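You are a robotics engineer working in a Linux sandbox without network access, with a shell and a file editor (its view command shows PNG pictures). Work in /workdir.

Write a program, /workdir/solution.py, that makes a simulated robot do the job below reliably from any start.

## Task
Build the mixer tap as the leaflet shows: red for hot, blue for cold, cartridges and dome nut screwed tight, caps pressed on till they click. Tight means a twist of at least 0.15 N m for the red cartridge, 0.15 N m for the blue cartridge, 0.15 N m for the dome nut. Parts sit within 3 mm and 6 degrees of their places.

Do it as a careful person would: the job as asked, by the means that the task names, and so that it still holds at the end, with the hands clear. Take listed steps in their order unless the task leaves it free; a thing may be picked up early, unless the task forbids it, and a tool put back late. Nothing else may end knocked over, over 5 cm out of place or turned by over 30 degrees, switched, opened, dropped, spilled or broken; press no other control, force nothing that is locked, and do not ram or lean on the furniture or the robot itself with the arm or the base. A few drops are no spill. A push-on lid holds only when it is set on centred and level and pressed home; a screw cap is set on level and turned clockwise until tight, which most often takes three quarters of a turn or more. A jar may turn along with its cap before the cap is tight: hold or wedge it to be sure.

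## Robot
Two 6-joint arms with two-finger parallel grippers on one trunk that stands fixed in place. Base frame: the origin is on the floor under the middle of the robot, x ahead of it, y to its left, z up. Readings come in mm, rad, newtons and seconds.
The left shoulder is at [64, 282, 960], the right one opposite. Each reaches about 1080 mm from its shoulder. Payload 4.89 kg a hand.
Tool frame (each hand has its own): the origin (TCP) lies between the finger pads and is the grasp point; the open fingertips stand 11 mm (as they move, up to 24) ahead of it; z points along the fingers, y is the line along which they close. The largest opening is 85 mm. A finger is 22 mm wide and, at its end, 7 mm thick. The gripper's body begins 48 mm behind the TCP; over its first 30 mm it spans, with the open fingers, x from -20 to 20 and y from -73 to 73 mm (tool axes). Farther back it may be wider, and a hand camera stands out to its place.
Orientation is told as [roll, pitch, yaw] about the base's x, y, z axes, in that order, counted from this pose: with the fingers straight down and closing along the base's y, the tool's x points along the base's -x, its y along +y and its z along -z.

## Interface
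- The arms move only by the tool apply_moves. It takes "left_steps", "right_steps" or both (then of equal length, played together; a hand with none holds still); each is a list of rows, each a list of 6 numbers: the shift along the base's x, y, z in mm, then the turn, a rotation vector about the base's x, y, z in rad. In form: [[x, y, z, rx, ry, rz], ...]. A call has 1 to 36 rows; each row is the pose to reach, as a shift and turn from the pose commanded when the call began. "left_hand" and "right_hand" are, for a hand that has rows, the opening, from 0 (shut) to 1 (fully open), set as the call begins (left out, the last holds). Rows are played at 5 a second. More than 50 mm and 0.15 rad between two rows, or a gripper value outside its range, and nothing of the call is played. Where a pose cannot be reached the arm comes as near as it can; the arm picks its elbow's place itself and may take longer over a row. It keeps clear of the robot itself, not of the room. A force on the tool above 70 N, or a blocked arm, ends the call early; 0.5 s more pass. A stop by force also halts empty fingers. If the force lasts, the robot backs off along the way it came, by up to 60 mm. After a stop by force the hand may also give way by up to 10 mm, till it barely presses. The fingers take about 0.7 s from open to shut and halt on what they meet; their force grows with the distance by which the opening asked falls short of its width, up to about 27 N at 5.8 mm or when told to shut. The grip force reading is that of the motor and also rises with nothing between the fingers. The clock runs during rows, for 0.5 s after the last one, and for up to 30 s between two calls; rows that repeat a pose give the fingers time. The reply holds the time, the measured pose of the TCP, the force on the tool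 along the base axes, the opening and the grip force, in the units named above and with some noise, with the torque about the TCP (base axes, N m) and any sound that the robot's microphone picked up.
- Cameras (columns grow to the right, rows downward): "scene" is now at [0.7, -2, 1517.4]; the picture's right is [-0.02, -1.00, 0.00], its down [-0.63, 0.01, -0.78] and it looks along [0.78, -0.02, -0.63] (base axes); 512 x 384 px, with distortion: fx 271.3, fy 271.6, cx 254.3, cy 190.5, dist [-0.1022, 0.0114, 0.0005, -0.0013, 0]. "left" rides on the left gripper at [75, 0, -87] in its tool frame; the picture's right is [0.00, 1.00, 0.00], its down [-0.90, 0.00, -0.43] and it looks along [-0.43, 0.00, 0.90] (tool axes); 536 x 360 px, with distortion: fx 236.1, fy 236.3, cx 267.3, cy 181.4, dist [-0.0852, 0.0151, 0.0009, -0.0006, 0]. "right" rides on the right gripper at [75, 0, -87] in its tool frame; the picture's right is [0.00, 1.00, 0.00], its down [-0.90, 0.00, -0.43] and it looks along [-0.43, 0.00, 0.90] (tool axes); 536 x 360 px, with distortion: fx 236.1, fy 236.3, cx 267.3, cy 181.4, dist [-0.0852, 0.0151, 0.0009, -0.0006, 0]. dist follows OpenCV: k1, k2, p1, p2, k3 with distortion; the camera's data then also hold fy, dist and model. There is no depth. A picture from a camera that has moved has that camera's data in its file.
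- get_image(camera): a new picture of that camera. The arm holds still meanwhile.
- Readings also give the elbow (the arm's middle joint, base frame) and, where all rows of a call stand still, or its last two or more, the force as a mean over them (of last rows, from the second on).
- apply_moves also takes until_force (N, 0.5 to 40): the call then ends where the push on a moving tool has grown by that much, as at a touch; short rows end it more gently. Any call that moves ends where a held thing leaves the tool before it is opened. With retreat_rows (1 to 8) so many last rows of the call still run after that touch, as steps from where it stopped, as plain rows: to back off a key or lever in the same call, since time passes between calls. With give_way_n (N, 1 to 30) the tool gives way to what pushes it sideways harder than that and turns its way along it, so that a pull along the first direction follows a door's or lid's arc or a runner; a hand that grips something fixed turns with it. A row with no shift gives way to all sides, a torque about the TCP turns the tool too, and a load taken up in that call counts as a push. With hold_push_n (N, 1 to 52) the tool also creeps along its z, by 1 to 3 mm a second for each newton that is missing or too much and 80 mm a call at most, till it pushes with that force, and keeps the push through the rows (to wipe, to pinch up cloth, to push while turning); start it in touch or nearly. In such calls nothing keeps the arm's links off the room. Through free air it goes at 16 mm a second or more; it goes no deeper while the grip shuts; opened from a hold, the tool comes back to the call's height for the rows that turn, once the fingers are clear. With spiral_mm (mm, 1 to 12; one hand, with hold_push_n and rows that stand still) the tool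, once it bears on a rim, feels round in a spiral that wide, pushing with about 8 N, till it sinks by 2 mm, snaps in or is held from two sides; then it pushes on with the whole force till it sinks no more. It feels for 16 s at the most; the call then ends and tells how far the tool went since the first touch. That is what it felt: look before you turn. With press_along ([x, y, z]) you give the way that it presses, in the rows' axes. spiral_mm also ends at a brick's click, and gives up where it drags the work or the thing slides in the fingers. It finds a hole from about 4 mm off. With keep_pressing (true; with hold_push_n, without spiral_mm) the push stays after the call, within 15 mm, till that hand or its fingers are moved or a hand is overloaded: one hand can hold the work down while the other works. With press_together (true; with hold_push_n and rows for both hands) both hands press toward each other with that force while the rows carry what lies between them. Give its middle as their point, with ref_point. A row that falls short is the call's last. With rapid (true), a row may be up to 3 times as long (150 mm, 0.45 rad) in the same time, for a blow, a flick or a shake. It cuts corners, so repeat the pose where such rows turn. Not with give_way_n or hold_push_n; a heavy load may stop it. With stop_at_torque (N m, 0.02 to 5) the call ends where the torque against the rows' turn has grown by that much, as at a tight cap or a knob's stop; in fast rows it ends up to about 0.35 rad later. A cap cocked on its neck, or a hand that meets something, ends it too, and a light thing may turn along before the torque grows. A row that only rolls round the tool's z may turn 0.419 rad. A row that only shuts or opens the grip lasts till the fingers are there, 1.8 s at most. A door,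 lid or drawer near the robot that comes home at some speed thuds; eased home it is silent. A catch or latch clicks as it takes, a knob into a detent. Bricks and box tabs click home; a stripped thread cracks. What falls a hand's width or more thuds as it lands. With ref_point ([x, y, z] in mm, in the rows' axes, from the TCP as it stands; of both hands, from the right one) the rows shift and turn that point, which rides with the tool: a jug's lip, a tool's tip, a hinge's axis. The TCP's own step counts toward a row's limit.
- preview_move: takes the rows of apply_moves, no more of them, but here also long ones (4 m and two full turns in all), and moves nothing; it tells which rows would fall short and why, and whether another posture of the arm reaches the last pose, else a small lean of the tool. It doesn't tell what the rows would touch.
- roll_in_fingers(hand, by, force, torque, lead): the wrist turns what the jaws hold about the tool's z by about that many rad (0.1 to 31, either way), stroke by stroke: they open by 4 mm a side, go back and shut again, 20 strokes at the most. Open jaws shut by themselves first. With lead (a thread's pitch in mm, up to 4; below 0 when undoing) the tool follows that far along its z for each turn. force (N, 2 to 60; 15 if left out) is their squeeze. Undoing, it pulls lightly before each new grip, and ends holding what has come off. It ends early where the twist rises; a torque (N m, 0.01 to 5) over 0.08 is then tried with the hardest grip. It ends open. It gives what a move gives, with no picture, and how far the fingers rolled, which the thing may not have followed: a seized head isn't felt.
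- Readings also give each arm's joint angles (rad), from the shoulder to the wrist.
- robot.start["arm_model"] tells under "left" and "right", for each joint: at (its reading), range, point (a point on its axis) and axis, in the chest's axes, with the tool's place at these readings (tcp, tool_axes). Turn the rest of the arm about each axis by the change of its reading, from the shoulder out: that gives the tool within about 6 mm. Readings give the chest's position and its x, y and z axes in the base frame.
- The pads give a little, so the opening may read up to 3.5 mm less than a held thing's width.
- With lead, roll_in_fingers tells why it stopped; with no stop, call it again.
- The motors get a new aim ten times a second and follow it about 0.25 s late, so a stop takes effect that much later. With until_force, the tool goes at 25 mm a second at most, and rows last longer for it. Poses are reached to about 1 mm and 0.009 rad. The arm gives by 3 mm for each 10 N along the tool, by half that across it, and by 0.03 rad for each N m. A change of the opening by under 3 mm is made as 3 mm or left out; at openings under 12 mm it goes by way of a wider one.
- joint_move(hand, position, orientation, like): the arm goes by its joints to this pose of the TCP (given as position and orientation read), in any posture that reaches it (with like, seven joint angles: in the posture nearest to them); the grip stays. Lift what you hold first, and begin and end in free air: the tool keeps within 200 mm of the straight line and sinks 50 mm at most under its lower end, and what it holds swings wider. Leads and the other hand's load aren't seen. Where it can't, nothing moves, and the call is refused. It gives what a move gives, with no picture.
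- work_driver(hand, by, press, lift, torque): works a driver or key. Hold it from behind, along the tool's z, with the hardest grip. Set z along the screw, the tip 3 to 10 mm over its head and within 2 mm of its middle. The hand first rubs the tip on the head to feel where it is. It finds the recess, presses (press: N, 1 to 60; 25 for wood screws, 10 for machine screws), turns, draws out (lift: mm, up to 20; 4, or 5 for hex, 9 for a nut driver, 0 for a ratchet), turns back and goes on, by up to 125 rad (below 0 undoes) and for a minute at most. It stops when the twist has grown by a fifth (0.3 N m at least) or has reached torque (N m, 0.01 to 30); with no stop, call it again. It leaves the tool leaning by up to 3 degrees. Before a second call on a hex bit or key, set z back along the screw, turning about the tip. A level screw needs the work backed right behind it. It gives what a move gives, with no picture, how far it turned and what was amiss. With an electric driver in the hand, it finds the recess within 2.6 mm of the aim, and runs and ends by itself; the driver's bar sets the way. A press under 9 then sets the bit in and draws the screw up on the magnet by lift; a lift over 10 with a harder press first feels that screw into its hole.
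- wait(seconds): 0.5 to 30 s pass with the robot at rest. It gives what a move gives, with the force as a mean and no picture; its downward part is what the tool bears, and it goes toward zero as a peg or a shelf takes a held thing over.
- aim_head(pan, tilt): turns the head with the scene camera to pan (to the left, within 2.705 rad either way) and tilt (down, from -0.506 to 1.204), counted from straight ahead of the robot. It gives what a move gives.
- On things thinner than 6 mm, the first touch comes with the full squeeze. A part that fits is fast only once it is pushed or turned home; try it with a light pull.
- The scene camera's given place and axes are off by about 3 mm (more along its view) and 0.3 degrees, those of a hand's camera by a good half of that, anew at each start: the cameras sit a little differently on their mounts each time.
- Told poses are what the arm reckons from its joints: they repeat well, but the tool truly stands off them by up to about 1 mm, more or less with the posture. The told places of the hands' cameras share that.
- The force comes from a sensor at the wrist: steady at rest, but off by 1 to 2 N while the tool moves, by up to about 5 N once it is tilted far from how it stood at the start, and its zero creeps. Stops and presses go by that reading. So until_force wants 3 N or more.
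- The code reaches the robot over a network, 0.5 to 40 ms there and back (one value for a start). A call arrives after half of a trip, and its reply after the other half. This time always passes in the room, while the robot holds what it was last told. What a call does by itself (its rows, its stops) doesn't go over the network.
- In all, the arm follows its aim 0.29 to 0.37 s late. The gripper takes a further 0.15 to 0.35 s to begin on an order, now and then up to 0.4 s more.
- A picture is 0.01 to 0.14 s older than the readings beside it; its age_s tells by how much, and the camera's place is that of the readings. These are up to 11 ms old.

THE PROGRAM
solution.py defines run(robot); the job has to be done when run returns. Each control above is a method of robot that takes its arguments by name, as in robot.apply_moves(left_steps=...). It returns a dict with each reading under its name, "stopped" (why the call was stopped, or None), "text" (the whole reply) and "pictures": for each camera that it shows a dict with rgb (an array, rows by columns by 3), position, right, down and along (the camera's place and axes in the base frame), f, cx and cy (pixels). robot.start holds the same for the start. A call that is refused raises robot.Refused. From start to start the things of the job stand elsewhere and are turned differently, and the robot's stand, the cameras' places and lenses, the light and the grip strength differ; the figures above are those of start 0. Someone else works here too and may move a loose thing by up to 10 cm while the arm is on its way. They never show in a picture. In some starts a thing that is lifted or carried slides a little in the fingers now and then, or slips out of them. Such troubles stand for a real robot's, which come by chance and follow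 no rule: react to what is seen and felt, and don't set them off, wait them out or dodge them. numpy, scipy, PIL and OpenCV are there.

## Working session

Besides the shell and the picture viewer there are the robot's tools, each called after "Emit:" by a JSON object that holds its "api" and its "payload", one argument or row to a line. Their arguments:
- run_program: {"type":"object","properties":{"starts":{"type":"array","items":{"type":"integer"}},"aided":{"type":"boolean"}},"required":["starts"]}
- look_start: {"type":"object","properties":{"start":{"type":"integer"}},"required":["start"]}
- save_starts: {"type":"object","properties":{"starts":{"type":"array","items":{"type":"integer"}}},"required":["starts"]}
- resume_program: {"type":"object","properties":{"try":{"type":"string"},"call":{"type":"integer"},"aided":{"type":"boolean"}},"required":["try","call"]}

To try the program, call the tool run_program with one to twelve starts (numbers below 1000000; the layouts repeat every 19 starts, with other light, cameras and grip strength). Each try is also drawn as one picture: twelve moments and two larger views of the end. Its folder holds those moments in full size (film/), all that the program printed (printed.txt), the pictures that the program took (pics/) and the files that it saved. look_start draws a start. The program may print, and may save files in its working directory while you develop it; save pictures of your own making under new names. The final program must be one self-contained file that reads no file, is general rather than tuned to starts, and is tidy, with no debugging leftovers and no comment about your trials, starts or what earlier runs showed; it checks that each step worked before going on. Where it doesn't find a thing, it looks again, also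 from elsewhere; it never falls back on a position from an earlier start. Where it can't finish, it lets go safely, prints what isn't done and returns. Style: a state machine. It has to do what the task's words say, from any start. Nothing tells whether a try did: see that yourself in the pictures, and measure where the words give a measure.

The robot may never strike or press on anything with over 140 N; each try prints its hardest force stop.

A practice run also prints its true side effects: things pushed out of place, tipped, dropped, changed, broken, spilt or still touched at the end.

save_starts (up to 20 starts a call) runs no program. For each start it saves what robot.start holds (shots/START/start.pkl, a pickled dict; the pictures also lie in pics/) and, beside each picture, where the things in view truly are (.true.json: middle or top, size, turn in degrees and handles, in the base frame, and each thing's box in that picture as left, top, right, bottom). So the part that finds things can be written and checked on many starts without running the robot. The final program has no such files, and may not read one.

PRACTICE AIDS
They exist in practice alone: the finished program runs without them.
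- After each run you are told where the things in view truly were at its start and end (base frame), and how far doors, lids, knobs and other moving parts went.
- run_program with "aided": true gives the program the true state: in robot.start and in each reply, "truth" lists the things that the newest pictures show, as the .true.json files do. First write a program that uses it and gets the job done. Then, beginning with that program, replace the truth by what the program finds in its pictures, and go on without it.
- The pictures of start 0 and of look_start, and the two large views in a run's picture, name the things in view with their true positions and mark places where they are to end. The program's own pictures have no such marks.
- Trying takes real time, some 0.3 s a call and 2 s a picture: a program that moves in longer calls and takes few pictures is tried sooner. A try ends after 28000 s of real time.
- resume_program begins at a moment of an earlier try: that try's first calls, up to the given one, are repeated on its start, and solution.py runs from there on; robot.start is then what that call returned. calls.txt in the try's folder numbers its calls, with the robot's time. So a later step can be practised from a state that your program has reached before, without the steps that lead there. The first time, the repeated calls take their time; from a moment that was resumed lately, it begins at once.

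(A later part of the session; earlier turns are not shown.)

Emit:
{"api": "run_program", "payload": {
  "starts": [44,45,46,47,48,49,50,51,52,53,54,55],
  "aided": false
}}

```text
start 44: the program ran to its end; ended at 1208 s after 507 calls; force stops 0; side effects: none; picture: runs/025_start44/film.png
truly, at the start (base frame, mm): mixer body middle [752.0, -9.0, 912.0], turned -89.0 degrees; rubber seal middle [675.0, -195.0, 868.0], turned 180.0 degrees; chrome cover middle [685.0, 324.0, 878.0], turned 179.0 degrees; tap handle middle [775.0, 322.0, 875.0], turned 179.0 degrees; glide ring middle [735.0, -201.0, 874.0], turned 180.0 degrees; rubber seal middle [675.0, -250.0, 868.0], turned 180.0 degrees; chrome cover middle [683.0, 164.0, 878.0], turned 179.0 degrees; tap handle middle [773.0, 163.0, 875.0], turned 179.0 degrees; glide ring middle [735.0, -271.0, 874.0], turned 180.0 degrees; swivel spout middle [795.0, -300.0, 899.0], turned 180.0 degrees; red cartridge middle [774.0, 242.0, 897.0], turned 179.0 degrees; red handle cap middle [674.0, -365.0, 870.0], turned 180.0 degrees; blue cartridge middle [684.0, 244.0, 897.0], turned 179.0 degrees; blue handle cap middle [674.0, -310.0, 870.0], turned 180.0 degrees; dome nut middle [734.0, -341.0, 875.0], turned 180.0 degrees; kitchen scale tare button middle [664.0, 425.0, 879.0], slid to -0.0 (shut 0.0, open 2.0)
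truly, at the end (base frame, mm): mixer body middle [752.0, -8.0, 912.0], turned -89.0 degrees; chrome cover middle [786.0, 69.0, 924.0], turned 99.0 degrees; tap handle middle [789.0, -82.0, 949.0], turned 136.0 degrees; glide ring middle [787.0, -7.0, 950.0], turned 179.0 degrees; chrome cover middle [788.0, -82.0, 924.0], turned 179.0 degrees; tap handle middle [786.0, 68.0, 949.0], turned -134.0 degrees; glide ring middle [787.0, -7.0, 909.0], turned -131.0 degrees; swivel spout middle [720.0, -8.0, 944.0], turned -89.0 degrees; red cartridge middle [786.0, 68.0, 936.0], turned -164.0 degrees; red handle cap middle [786.0, 68.0, 967.0], turned -139.0 degrees; blue cartridge middle [788.0, -82.0, 936.0], turned 91.0 degrees; blue handle cap middle [788.0, -82.0, 967.0], turned -161.0 degrees; dome nut middle [787.0, -7.0, 964.0], turned -154.0 degrees; kitchen scale middle [750.0, 480.0, 869.0], turned -90.0 degrees; teal tray middle [740.0, -281.0, 881.0], turned -90.0 degrees; green tray middle [729.0, 243.0, 866.0], turned -91.0 degrees
truly, parts that move: kitchen scale tare button slides from 0 (shut) to 2 (open) mm: -0 at the start, -0 to -0 on the way, -0 at the end; kettle switch turns from 0 (shut) to 14 (open) degrees: 0 at the start, 0 to 0 on the way, 0 at the end; top drawer slides from 0 (shut) to 515 (open) mm: -0 at the start, -0 to -0 on the way, -0 at the end
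Step 2, rubber seal: it is not there on a closer look
The tap is built.

start 45: the program ran to its end; ended at 1150 s after 490 calls; force stops 0; side effects: none; picture: runs/025_start45/film.png
truly, at the start (base frame, mm): mixer body middle [656.0, -205.0, 912.0], turned 2.0 degrees; rubber seal middle [625.0, -345.0, 868.0], turned 180.0 degrees; chrome cover middle [645.0, 170.0, 878.0], turned -180.0 degrees; tap handle middle [735.0, 170.0, 875.0], turned -180.0 degrees; glide ring middle [685.0, -350.0, 874.0], turned -180.0 degrees; rubber seal middle [625.0, -400.0, 868.0], turned 180.0 degrees; chrome cover middle [645.0, 10.0, 878.0], turned -180.0 degrees; tap handle middle [735.0, 10.0, 875.0], turned -180.0 degrees; glide ring middle [685.0, -420.0, 874.0], turned -180.0 degrees; swivel spout middle [745.0, -449.0, 899.0], turned 180.0 degrees; red cartridge middle [735.0, 90.0, 897.0], turned 180.0 degrees; red handle cap middle [625.0, -515.0, 870.0], turned -180.0 degrees; blue cartridge middle [645.0, 90.0, 897.0], turned 180.0 degrees; blue handle cap middle [625.0, -460.0, 870.0], turned 180.0 degrees; dome nut middle [685.0, -490.0, 875.0], turned -180.0 degrees; teal tray middle [690.0, -430.0, 881.0], turned -90.0 degrees
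truly, at the end (base frame, mm): mixer body middle [656.0, -205.0, 912.0], turned 2.0 degrees; chrome cover middle [729.0, -166.0, 924.0], turned 149.0 degrees; tap handle middle [730.0, -167.0, 949.0], turned 136.0 degrees; glide ring middle [655.0, -169.0, 909.0], turned -156.0 degrees; chrome cover middle [580.0, -172.0, 924.0], turned 160.0 degrees; tap handle middle [580.0, -172.0, 949.0], turned 137.0 degrees; glide ring middle [655.0, -170.0, 950.0], turned -89.0 degrees; swivel spout middle [658.0, -236.0, 944.0], turned 3.0 degrees; red cartridge middle [580.0, -172.0, 936.0], turned 166.0 degrees; red handle cap middle [580.0, -172.0, 967.0], turned -154.0 degrees; blue handle cap middle [730.0, -167.0, 967.0], turned -157.0 degrees; dome nut middle [655.0, -170.0, 964.0], turned -147.0 degrees; potato middle [660.0, 540.0, 886.0], turned -180.0 degrees; teal tray middle [690.0, -430.0, 881.0], turned -90.0 degrees; kitchen scale middle [700.0, 330.0, 869.0], turned -90.0 degrees; induction plate heat dial middle [789.0, 560.0, 897.0], turned to 210.0 degrees (shut 210.0, open 0.0)
truly, parts that move: kitchen scale tare button slides from 0 (shut) to 2 (open) mm: -0 at the start, -0 to -0 on the way, -0 at the end; induction plate heat dial turns from 210 (shut) to 0 (open) degrees: 210 at the start, 210 to 210 on the way, 210 at the end
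The tap is built.

start 46: the program ran to its end; ended at 1145 s after 512 calls; force stops 0; side effects: none; picture: runs/025_start46/film.png
truly, at the start (base frame, mm): mixer body middle [657.0, 3.0, 912.0], turned -2.0 degrees; rubber seal middle [619.0, -169.0, 868.0], turned 179.0 degrees; chrome cover middle [632.0, 351.0, 878.0], turned -179.0 degrees; tap handle middle [722.0, 352.0, 875.0], turned -179.0 degrees; glide ring middle [679.0, -175.0, 874.0], turned 179.0 degrees; rubber seal middle [618.0, -224.0, 868.0], turned 179.0 degrees; chrome cover middle [635.0, 191.0, 878.0], turned -179.0 degrees; tap handle middle [725.0, 192.0, 875.0], turned -179.0 degrees; glide ring middle [678.0, -245.0, 874.0], turned 179.0 degrees; swivel spout middle [738.0, -275.0, 899.0], turned 179.0 degrees; red cartridge middle [724.0, 272.0, 897.0], turned -179.0 degrees; red handle cap middle [617.0, -339.0, 870.0], turned 179.0 degrees; blue cartridge middle [634.0, 271.0, 897.0], turned -179.0 degrees; blue handle cap middle [618.0, -284.0, 870.0], turned 179.0 degrees; dome nut middle [677.0, -315.0, 875.0], turned 179.0 degrees; teal tray middle [683.0, -255.0, 881.0], turned -91.0 degrees
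truly, at the end (base frame, mm): mixer body middle [657.0, 2.0, 912.0], turned -2.0 degrees; chrome cover middle [584.0, 39.0, 924.0], turned 150.0 degrees; tap handle middle [733.0, 33.0, 949.0], turned 177.0 degrees; glide ring middle [658.0, 37.0, 950.0], turned -152.0 degrees; chrome cover middle [733.0, 33.0, 924.0], turned 171.0 degrees; tap handle middle [584.0, 39.0, 949.0], turned 179.0 degrees; glide ring middle [659.0, 37.0, 909.0], turned -150.0 degrees; swivel spout middle [656.0, -30.0, 944.0], turned -2.0 degrees; red handle cap middle [584.0, 40.0, 967.0], turned -136.0 degrees; blue handle cap middle [733.0, 34.0, 967.0], turned -161.0 degrees; dome nut middle [659.0, 37.0, 964.0], turned -151.0 degrees; kitchen scale middle [700.0, 530.0, 869.0], turned -90.0 degrees; green tray middle [679.0, 272.0, 866.0], turned -89.0 degrees; teal tray middle [683.0, -255.0, 881.0], turned -91.0 degrees
truly, parts that move: kitchen scale tare button slides from 0 (shut) to 2 (open) mm: -0 at the start, -0 to -0 on the way, -0 at the end
Step 3, red cartridge: it slipped out of the fingers
The tap is built.

start 47: the program ran to its end; ended at 1167 s after 492 calls; force stops 0; side effects: none; picture: runs/025_start47/film.png
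truly, at the start (base frame, mm): mixer body middle [707.0, 18.0, 912.0], turned -88.0 degrees; rubber seal middle [624.0, -148.0, 868.0], turned 179.0 degrees; chrome cover middle [634.0, 366.0, 878.0], turned 179.0 degrees; tap handle middle [724.0, 365.0, 875.0], turned 179.0 degrees; glide ring middle [684.0, -154.0, 874.0], turned 179.0 degrees; rubber seal middle [623.0, -203.0, 868.0], turned 179.0 degrees; chrome cover middle [632.0, 206.0, 878.0], turned 179.0 degrees; tap handle middle [722.0, 205.0, 875.0], turned 179.0 degrees; glide ring middle [683.0, -224.0, 874.0], turned 179.0 degrees; swivel spout middle [742.0, -254.0, 899.0], turned 179.0 degrees; red cartridge middle [723.0, 285.0, 897.0], turned 179.0 degrees; red handle cap middle [621.0, -318.0, 870.0], turned 179.0 degrees; blue cartridge middle [633.0, 286.0, 897.0], turned 179.0 degrees; blue handle cap middle [622.0, -263.0, 870.0], turned 179.0 degrees; dome nut middle [682.0, -294.0, 875.0], turned 179.0 degrees; green tray middle [678.0, 285.0, 866.0], turned -91.0 degrees
truly, at the end (base frame, mm): mixer body middle [707.0, 18.0, 912.0], turned -88.0 degrees; chrome cover middle [740.0, 94.0, 924.0], turned 139.0 degrees; tap handle middle [740.0, 94.0, 949.0], turned -178.0 degrees; glide ring middle [743.0, 19.0, 909.0], turned -142.0 degrees; chrome cover middle [744.0, -55.0, 924.0], turned 160.0 degrees; tap handle middle [744.0, -56.0, 949.0], turned 137.0 degrees; glide ring middle [742.0, 18.0, 950.0], turned 177.0 degrees; swivel spout middle [676.0, 17.0, 944.0], turned -88.0 degrees; red cartridge middle [740.0, 94.0, 936.0], turned 135.0 degrees; red handle cap middle [740.0, 94.0, 967.0], turned -152.0 degrees; blue cartridge middle [744.0, -56.0, 936.0], turned 125.0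 degrees; blue handle cap middle [744.0, -56.0, 967.0], turned -161.0 degrees; dome nut middle [742.0, 19.0, 964.0], turned -153.0 degrees; green tray middle [678.0, 285.0, 866.0], turned -91.0 degrees; kitchen scale middle [700.0, 530.0, 869.0], turned -90.0 degrees; teal tray middle [688.0, -234.0, 881.0], turned -91.0 degrees
truly, parts that move: kitchen scale tare button slides from 0 (shut) to 2 (open) mm: -0 at the start, -0 to -0 on the way, -0 at the end
The tap is built.

start 48: the program ran to its end; ended at 1409 s after 608 calls; force stops 0; side effects: none; picture: runs/025_start48/film.png
truly, at the start (base frame, mm): mixer body middle [743.0, -14.0, 912.0], turned -88.0 degrees; rubber seal middle [675.0, -195.0, 868.0], turned 180.0 degrees; chrome cover middle [695.0, 320.0, 878.0], turned 180.0 degrees; tap handle middle [785.0, 320.0, 875.0], turned 180.0 degrees; glide ring middle [735.0, -200.0, 874.0], turned 180.0 degrees; rubber seal middle [675.0, -250.0, 868.0], turned 180.0 degrees; chrome cover middle [695.0, 160.0, 878.0], turned 180.0 degrees; tap handle middle [785.0, 160.0, 875.0], turned 180.0 degrees; glide ring middle [735.0, -270.0, 874.0], turned 180.0 degrees; swivel spout middle [795.0, -299.0, 899.0], turned 180.0 degrees; red cartridge middle [785.0, 240.0, 897.0], turned 180.0 degrees; red handle cap middle [675.0, -365.0, 870.0], turned 180.0 degrees; blue cartridge middle [695.0, 240.0, 897.0], turned 180.0 degrees; blue handle cap middle [675.0, -310.0, 870.0], turned 180.0 degrees; dome nut middle [735.0, -340.0, 875.0], turned 180.0 degrees; kitchen scale tare button middle [664.0, 425.0, 879.0], slid to -0.0 (shut 0.0, open 2.0)
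truly, at the end (base frame, mm): mixer body middle [743.0, -15.0, 912.0], turned -89.0 degrees; chrome cover middle [776.0, 60.0, 924.0], turned 146.0 degrees; tap handle middle [776.0, 62.0, 949.0], turned -178.0 degrees; glide ring middle [778.0, -14.0, 909.0], turned -146.0 degrees; chrome cover middle [779.0, -89.0, 924.0], turned 176.0 degrees; tap handle middle [779.0, -89.0, 949.0], turned 92.0 degrees; glide ring middle [778.0, -13.0, 950.0], turned -154.0 degrees; swivel spout middle [711.0, -15.0, 944.0], turned -89.0 degrees; red cartridge middle [776.0, 61.0, 936.0], turned -165.0 degrees; red handle cap middle [776.0, 61.0, 967.0], turned -146.0 degrees; blue cartridge middle [780.0, -89.0, 936.0], turned 80.0 degrees; blue handle cap middle [780.0, -89.0, 967.0], turned -160.0 degrees; dome nut middle [778.0, -14.0, 964.0], turned -151.0 degrees; kitchen scale middle [750.0, 480.0, 869.0], turned -90.0 degrees; teal tray middle [740.0, -280.0, 881.0], turned -90.0 degrees; green tray middle [740.0, 240.0, 866.0], turned -90.0 degrees
truly, parts that move: kitchen scale tare button slides from 0 (shut) to 2 (open) mm: -0 at the start, -0 to -0 on the way, -0 at the end
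Step 8, tap handle: it can't be lifted
Step 8, tap handle: it does not stand free in a tray
The tap is built.

start 49: the program ran to its end; ended at 1150 s after 490 calls; force stops 0; side effects: none; picture: runs/025_start49/film.png
truly, at the start (base frame, mm): mixer body middle [666.0, -15.0, 912.0], turned -84.0 degrees; rubber seal middle [612.0, -228.0, 868.0], turned 180.0 degrees; chrome cover middle [645.0, 320.0, 878.0], turned 180.0 degrees; tap handle middle [735.0, 320.0, 875.0], turned 180.0 degrees; glide ring middle [672.0, -234.0, 874.0], turned 180.0 degrees; rubber seal middle [612.0, -283.0, 868.0], turned 180.0 degrees; chrome cover middle [645.0, 160.0, 878.0], turned 180.0 degrees; tap handle middle [735.0, 160.0, 875.0], turned 180.0 degrees; glide ring middle [672.0, -304.0, 874.0], turned 180.0 degrees; swivel spout middle [731.0, -333.0, 899.0], turned 180.0 degrees; red cartridge middle [735.0, 240.0, 897.0], turned 180.0 degrees; red handle cap middle [611.0, -398.0, 870.0], turned 180.0 degrees; blue cartridge middle [645.0, 240.0, 897.0], turned 180.0 degrees; blue handle cap middle [611.0, -343.0, 870.0], turned 180.0 degrees; dome nut middle [671.0, -374.0, 875.0], turned 180.0 degrees; green tray middle [690.0, 240.0, 866.0], turned -90.0 degrees
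truly, at the end (base frame, mm): mixer body middle [667.0, -15.0, 912.0], turned -84.0 degrees; chrome cover middle [694.0, 64.0, 924.0], turned 160.0 degrees; tap handle middle [710.0, -85.0, 949.0], turned 96.0 degrees; glide ring middle [702.0, -11.0, 909.0], turned -133.0 degrees; chrome cover middle [710.0, -85.0, 924.0], turned 160.0 degrees; tap handle middle [694.0, 64.0, 949.0], turned 140.0 degrees; glide ring middle [702.0, -11.0, 950.0], turned -160.0 degrees; swivel spout middle [636.0, -18.0, 944.0], turned -84.0 degrees; red cartridge middle [694.0, 63.0, 936.0], turned -164.0 degrees; red handle cap middle [694.0, 63.0, 967.0], turned -138.0 degrees; blue cartridge middle [710.0, -86.0, 936.0], turned 54.0 degrees; blue handle cap middle [710.0, -86.0, 967.0], turned -148.0 degrees; dome nut middle [702.0, -11.0, 964.0], turned -142.0 degrees; kitchen scale tare button middle [614.0, 425.0, 879.0], slid to -0.0 (shut 0.0, open 2.0); kitchen scale middle [700.0, 480.0, 869.0], turned -90.0 degrees; teal tray middle [677.0, -314.0, 881.0], turned -90.0 degrees
truly, parts that move: kitchen scale tare button slides from 0 (shut) to 2 (open) mm: -0 at the start, -0 to -0 on the way, -0 at the end
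The tap is built.

start 50: the program ran to its end; ended at 1168 s after 502 calls; force stops 0; side effects: none; picture: runs/025_start50/film.png
truly, at the start (base frame, mm): mixer body middle [720.0, -66.0, 912.0], turned -93.0 degrees; rubber seal middle [675.0, -245.0, 868.0], turned 180.0 degrees; chrome cover middle [695.0, 270.0, 878.0], turned -180.0 degrees; tap handle middle [785.0, 270.0, 875.0], turned -180.0 degrees; glide ring middle [735.0, -250.0, 874.0], turned -180.0 degrees; rubber seal middle [675.0, -300.0, 868.0], turned 180.0 degrees; chrome cover middle [695.0, 110.0, 878.0], turned -180.0 degrees; tap handle middle [785.0, 110.0, 875.0], turned -180.0 degrees; glide ring middle [735.0, -320.0, 874.0], turned -180.0 degrees; swivel spout middle [795.0, -349.0, 899.0], turned 180.0 degrees; red cartridge middle [785.0, 190.0, 897.0], turned 180.0 degrees; red handle cap middle [675.0, -415.0, 870.0], turned -180.0 degrees; blue cartridge middle [695.0, 190.0, 897.0], turned 180.0 degrees; blue handle cap middle [675.0, -360.0, 870.0], turned 180.0 degrees; dome nut middle [735.0, -390.0, 875.0], turned -180.0 degrees; kitchen scale tare button middle [664.0, 375.0, 879.0], slid to -0.0 (shut 0.0, open 2.0)
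truly, at the end (base frame, mm): mixer body middle [720.0, -66.0, 912.0], turned -93.0 degrees; chrome cover middle [750.0, -144.0, 924.0], turned 153.0 degrees; tap handle middle [760.0, 7.0, 949.0], turned 177.0 degrees; glide ring middle [755.0, -68.0, 909.0], turned -146.0 degrees; chrome cover middle [759.0, 7.0, 924.0], turned -180.0 degrees; tap handle middle [750.0, -143.0, 949.0], turned 131.0 degrees; glide ring middle [755.0, -68.0, 950.0], turned -155.0 degrees; swivel spout middle [688.0, -64.0, 944.0], turned -94.0 degrees; red cartridge middle [759.0, 7.0, 936.0], turned 21.0 degrees; red handle cap middle [759.0, 7.0, 967.0], turned -146.0 degrees; blue cartridge middle [750.0, -143.0, 936.0], turned 165.0 degrees; blue handle cap middle [750.0, -143.0, 967.0], turned -156.0 degrees; dome nut middle [755.0, -68.0, 964.0], turned -147.0 degrees; kitchen scale middle [750.0, 430.0, 869.0], turned -90.0 degrees; teal tray middle [740.0, -330.0, 881.0], turned -90.0 degrees; potato middle [710.0, 640.0, 886.0], turned -180.0 degrees
truly, parts that move: kitchen scale tare button slides from 0 (shut) to 2 (open) mm: -0 at the start, -0 to -0 on the way, -0 at the end; top drawer slides from 0 (shut) to 515 (open) mm: -0 at the start, -0 to -0 on the way, -0 at the end
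The tap is built.

start 51: the program ran to its end; ended at 1258 s after 526 calls; force stops 0; side effects: none; picture: runs/025_start51/film.png
truly, at the start (base frame, mm): mixer body middle [812.0, -28.0, 912.0], turned -93.0 degrees; rubber seal middle [725.0, -195.0, 868.0], turned 180.0 degrees; chrome cover middle [732.0, 306.0, 878.0], turned 180.0 degrees; tap handle middle [822.0, 306.0, 875.0], turned 180.0 degrees; glide ring middle [785.0, -200.0, 874.0], turned 180.0 degrees; rubber seal middle [725.0, -250.0, 868.0], turned 180.0 degrees; chrome cover middle [732.0, 146.0, 878.0], turned 180.0 degrees; tap handle middle [822.0, 146.0, 875.0], turned 180.0 degrees; glide ring middle [785.0, -270.0, 874.0], turned 180.0 degrees; swivel spout middle [845.0, -299.0, 899.0], turned 180.0 degrees; red cartridge middle [822.0, 226.0, 897.0], turned 180.0 degrees; blue cartridge middle [732.0, 226.0, 897.0], turned 180.0 degrees; blue handle cap middle [725.0, -310.0, 870.0], turned 180.0 degrees; dome nut middle [785.0, -340.0, 875.0], turned 180.0 degrees; kitchen scale tare button middle [714.0, 425.0, 879.0], slid to -0.0 (shut 0.0, open 2.0); green tray middle [777.0, 226.0, 866.0], turned -90.0 degrees
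truly, at the end (base frame, mm): mixer body middle [812.0, -29.0, 912.0], turned -93.0 degrees; chrome cover middle [852.0, 45.0, 924.0], turned 150.0 degrees; tap handle middle [843.0, -105.0, 949.0], turned 136.0 degrees; glide ring middle [847.0, -31.0, 909.0], turned -142.0 degrees; chrome cover middle [843.0, -106.0, 924.0], turned 180.0 degrees; tap handle middle [851.0, 45.0, 949.0], turned 178.0 degrees; glide ring middle [847.0, -31.0, 950.0], turned -170.0 degrees; swivel spout middle [781.0, -26.0, 944.0], turned -94.0 degrees; red cartridge middle [851.0, 44.0, 936.0], turned -165.0 degrees; red handle cap middle [851.0, 44.0, 967.0], turned -147.0 degrees; blue cartridge middle [843.0, -106.0, 936.0], turned 167.0 degrees; blue handle cap middle [843.0, -106.0, 967.0], turned -171.0 degrees; dome nut middle [847.0, -31.0, 964.0], turned -157.0 degrees; kitchen scale middle [800.0, 480.0, 869.0], turned -90.0 degrees; teal tray middle [790.0, -280.0, 881.0], turned -90.0 degrees
truly, parts that move: kitchen scale tare button slides from 0 (shut) to 2 (open) mm: -0 at the start, -0 to -0 on the way, -0 at the end; kettle switch turns from 0 (shut) to 14 (open) degrees: 0 at the start, 0 to 0 on the way, 0 at the end; top drawer slides from 0 (shut) to 515 (open) mm: -0 at the start, -0 to -0 on the way, -0 at the end
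The tap is built.

start 52: the program ran to its end; ended at 1476 s after 649 calls; force stops 0; side effects: none; picture: runs/025_start52/film.png
truly, at the start (base frame, mm): mixer body middle [798.0, 35.0, 912.0], turned -92.0 degrees; rubber seal middle [725.0, -138.0, 868.0], turned 180.0 degrees; chrome cover middle [745.0, 370.0, 878.0], turned -180.0 degrees; tap handle middle [835.0, 370.0, 875.0], turned -180.0 degrees; glide ring middle [785.0, -143.0, 874.0], turned 180.0 degrees; rubber seal middle [724.0, -193.0, 868.0], turned 180.0 degrees; chrome cover middle [745.0, 210.0, 878.0], turned -180.0 degrees; tap handle middle [835.0, 210.0, 875.0], turned -180.0 degrees; glide ring middle [784.0, -213.0, 874.0], turned 180.0 degrees; swivel spout middle [844.0, -242.0, 899.0], turned 180.0 degrees; red cartridge middle [835.0, 290.0, 897.0], turned 180.0 degrees; red handle cap middle [724.0, -308.0, 870.0], turned 180.0 degrees; blue cartridge middle [745.0, 290.0, 897.0], turned 180.0 degrees; dome nut middle [784.0, -283.0, 875.0], turned 180.0 degrees; kitchen scale tare button middle [714.0, 475.0, 879.0], slid to -0.0 (shut 0.0, open 2.0); green tray middle [790.0, 290.0, 866.0], turned -90.0 degrees
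truly, at the end (base frame, mm): mixer body middle [798.0, 35.0, 912.0], turned -92.0 degrees; chrome cover middle [836.0, 108.0, 924.0], turned 140.0 degrees; tap handle middle [836.0, 108.0, 949.0], turned 179.0 degrees; glide ring middle [834.0, 33.0, 909.0], turned -130.0 degrees; chrome cover middle [831.0, -42.0, 924.0], turned -176.0 degrees; tap handle middle [831.0, -42.0, 949.0], turned -139.0 degrees; glide ring middle [834.0, 33.0, 950.0], turned 178.0 degrees; swivel spout middle [767.0, 36.0, 944.0], turned -93.0 degrees; red handle cap middle [836.0, 108.0, 967.0], turned -151.0 degrees; blue handle cap middle [831.0, -42.0, 967.0], turned -160.0 degrees; dome nut middle [833.0, 33.0, 964.0], turned -170.0 degrees; kitchen scale middle [800.0, 530.0, 869.0], turned -90.0 degrees; green tray middle [790.0, 290.0, 866.0], turned -90.0 degrees
truly, parts that move: kitchen scale tare button slides from 0 (shut) to 2 (open) mm: -0 at the start, -0 to -0 on the way, -0 at the end
Step 6, chrome cover: it slipped out of the fingers
Step 6, chrome cover: it is not on the tap
Step 6, chrome cover: it does not stand free in a tray
Step 6, chrome cover: it does not stand free in a tray
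Step 14, dome nut: it is not there on a closer look
The tap is built.

start 53: the program ran to its end; ended at 1215 s after 510 calls; force stops 0; side effects: none; picture: runs/025_start53/film.png
truly, at the start (base frame, mm): mixer body middle [734.0, -41.0, 912.0], turned 175.0 degrees; rubber seal middle [672.0, -220.0, 868.0], turned 179.0 degrees; chrome cover middle [682.0, 312.0, 878.0], turned -180.0 degrees; tap handle middle [772.0, 312.0, 875.0], turned -180.0 degrees; glide ring middle [732.0, -226.0, 874.0], turned 179.0 degrees; rubber seal middle [671.0, -275.0, 868.0], turned 179.0 degrees; chrome cover middle [682.0, 152.0, 878.0], turned -180.0 degrees; tap handle middle [772.0, 152.0, 875.0], turned -180.0 degrees; glide ring middle [731.0, -296.0, 874.0], turned 179.0 degrees; swivel spout middle [791.0, -326.0, 899.0], turned 179.0 degrees; red cartridge middle [772.0, 232.0, 897.0], turned -180.0 degrees; red handle cap middle [670.0, -390.0, 870.0], turned 179.0 degrees; blue cartridge middle [682.0, 232.0, 897.0], turned -180.0 degrees; blue handle cap middle [671.0, -335.0, 870.0], turned 179.0 degrees; dome nut middle [730.0, -366.0, 875.0], turned 179.0 degrees; green tray middle [727.0, 232.0, 866.0], turned -90.0 degrees
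truly, at the end (base frame, mm): mixer body middle [734.0, -42.0, 912.0], turned 175.0 degrees; chrome cover middle [657.0, -71.0, 924.0], turned 151.0 degrees; tap handle middle [806.0, -84.0, 949.0], turned 175.0 degrees; glide ring middle [731.0, -77.0, 909.0], turned -173.0 degrees; chrome cover middle [806.0, -83.0, 924.0], turned 160.0 degrees; tap handle middle [656.0, -71.0, 949.0], turned 129.0 degrees; glide ring middle [731.0, -77.0, 950.0], turned -111.0 degrees; swivel spout middle [737.0, -11.0, 944.0], turned 175.0 degrees; red handle cap middle [806.0, -83.0, 967.0], turned -157.0 degrees; blue cartridge middle [656.0, -71.0, 936.0], turned -173.0 degrees; blue handle cap middle [656.0, -71.0, 967.0], turned -161.0 degrees; dome nut middle [731.0, -77.0, 964.0], turned -142.0 degrees; kitchen scale middle [750.0, 480.0, 869.0], turned -90.0 degrees; teal tray middle [736.0, -306.0, 881.0], turned -91.0 degrees; green tray middle [727.0, 232.0, 866.0], turned -90.0 degrees; potato middle [710.0, 690.0, 886.0], turned 180.0 degrees
truly, parts that move: kitchen scale tare button slides from 0 (shut) to 2 (open) mm: -0 at the start, -0 to -0 on the way, -0 at the end
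The tap is built.

start 54: the program ran to its end; ended at 1199 s after 502 calls; force stops 0; side effects: none; picture: runs/025_start54/film.png
truly, at the start (base frame, mm): mixer body middle [784.0, -61.0, 912.0], turned -93.0 degrees; rubber seal middle [725.0, -275.0, 868.0], turned 179.0 degrees; chrome cover middle [744.0, 277.0, 878.0], turned 177.0 degrees; tap handle middle [834.0, 272.0, 875.0], turned 177.0 degrees; glide ring middle [785.0, -281.0, 874.0], turned 179.0 degrees; rubber seal middle [723.0, -330.0, 868.0], turned 179.0 degrees; chrome cover middle [736.0, 117.0, 878.0], turned 177.0 degrees; tap handle middle [826.0, 112.0, 875.0], turned 177.0 degrees; glide ring middle [783.0, -351.0, 874.0], turned 179.0 degrees; swivel spout middle [842.0, -382.0, 899.0], turned 179.0 degrees; red cartridge middle [830.0, 192.0, 897.0], turned 177.0 degrees; red handle cap middle [721.0, -445.0, 870.0], turned 179.0 degrees; blue cartridge middle [740.0, 197.0, 897.0], turned 177.0 degrees; blue handle cap middle [722.0, -390.0, 870.0], turned 179.0 degrees; dome nut middle [781.0, -421.0, 875.0], turned 179.0 degrees; kitchen scale tare button middle [714.0, 375.0, 879.0], slid to -0.0 (shut 0.0, open 2.0)
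truly, at the end (base frame, mm): mixer body middle [785.0, -61.0, 912.0], turned -93.0 degrees; chrome cover middle [824.0, 11.0, 924.0], turned 147.0 degrees; tap handle middle [816.0, -138.0, 949.0], turned 130.0 degrees; glide ring middle [820.0, -63.0, 909.0], turned -133.0 degrees; chrome cover middle [816.0, -138.0, 924.0], turned 167.0 degrees; tap handle middle [824.0, 12.0, 949.0], turned 176.0 degrees; glide ring middle [820.0, -63.0, 950.0], turned -170.0 degrees; swivel spout middle [753.0, -58.0, 944.0], turned -94.0 degrees; red cartridge middle [824.0, 12.0, 936.0], turned -164.0 degrees; red handle cap middle [824.0, 12.0, 967.0], turned -146.0 degrees; blue cartridge middle [816.0, -138.0, 936.0], turned 169.0 degrees; blue handle cap middle [816.0, -138.0, 967.0], turned -156.0 degrees; dome nut middle [820.0, -63.0, 964.0], turned -150.0 degrees; kitchen scale middle [800.0, 430.0, 869.0], turned -90.0 degrees; teal tray middle [788.0, -362.0, 881.0], turned -91.0 degrees; potato middle [760.0, 640.0, 886.0], turned 180.0 degrees
truly, parts that move: kitchen scale tare button slides from 0 (shut) to 2 (open) mm: -0 at the start, -0 to -0 on the way, -0 at the end; kettle switch turns from 0 (shut) to 14 (open) degrees: 0 at the start, 0 to 0 on the way, 0 at the end; top drawer slides from 0 (shut) to 515 (open) mm: -0 at the start, -0 to -0 on the way, -0 at the end
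Step 5, chrome cover: it is not there on a closer look
The tap is built.

start 55: the program ran to its end; ended at 1193 s after 507 calls; force stops 0; side effects: none; picture: runs/025_start55/film.png
truly, at the start (base frame, mm): mixer body middle [751.0, -122.0, 912.0], turned -96.0 degrees; rubber seal middle [675.0, -295.0, 868.0], turned 180.0 degrees; chrome cover middle [688.0, 227.0, 878.0], turned -179.0 degrees; tap handle middle [778.0, 228.0, 875.0], turned -179.0 degrees; glide ring middle [735.0, -300.0, 874.0], turned 180.0 degrees; rubber seal middle [675.0, -350.0, 868.0], turned 180.0 degrees; chrome cover middle [690.0, 67.0, 878.0], turned -179.0 degrees; tap handle middle [780.0, 68.0, 875.0], turned -179.0 degrees; glide ring middle [735.0, -370.0, 874.0], turned 180.0 degrees; swivel spout middle [795.0, -399.0, 899.0], turned 180.0 degrees; red cartridge middle [779.0, 148.0, 897.0], turned -179.0 degrees; red handle cap middle [675.0, -465.0, 870.0], turned 180.0 degrees; blue cartridge middle [689.0, 147.0, 897.0], turned -179.0 degrees; blue handle cap middle [675.0, -410.0, 870.0], turned 180.0 degrees; dome nut middle [735.0, -440.0, 875.0], turned 180.0 degrees; teal tray middle [740.0, -380.0, 881.0], turned -90.0 degrees
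truly, at the end (base frame, mm): mixer body middle [751.0, -122.0, 912.0], turned -96.0 degrees; chrome cover middle [779.0, -201.0, 924.0], turned 160.0 degrees; tap handle middle [778.0, -201.0, 949.0], turned 137.0 degrees; glide ring middle [786.0, -126.0, 909.0], turned -129.0 degrees; chrome cover middle [794.0, -52.0, 924.0], turned 170.0 degrees; tap handle middle [793.0, -51.0, 949.0], turned 174.0 degrees; swivel spout middle [720.0, -119.0, 944.0], turned -96.0 degrees; red cartridge middle [793.0, -51.0, 936.0], turned -162.0 degrees; red handle cap middle [793.0, -51.0, 967.0], turned -146.0 degrees; blue cartridge middle [778.0, -200.0, 936.0], turned 165.0 degrees; blue handle cap middle [778.0, -200.0, 967.0], turned -156.0 degrees; dome nut middle [786.0, -126.0, 964.0], turned 48.0 degrees; teal tray middle [740.0, -380.0, 881.0], turned -90.0 degrees; potato middle [710.0, 590.0, 886.0], turned 180.0 degrees; kitchen scale middle [750.0, 380.0, 869.0], turned -90.0 degrees
truly, parts that move: kitchen scale tare button slides from 0 (shut) to 2 (open) mm: -0 at the start, -0 to -0 on the way, -0 at the end
Step 1, rubber seal: it is not there on a closer look
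The tap is built.
```

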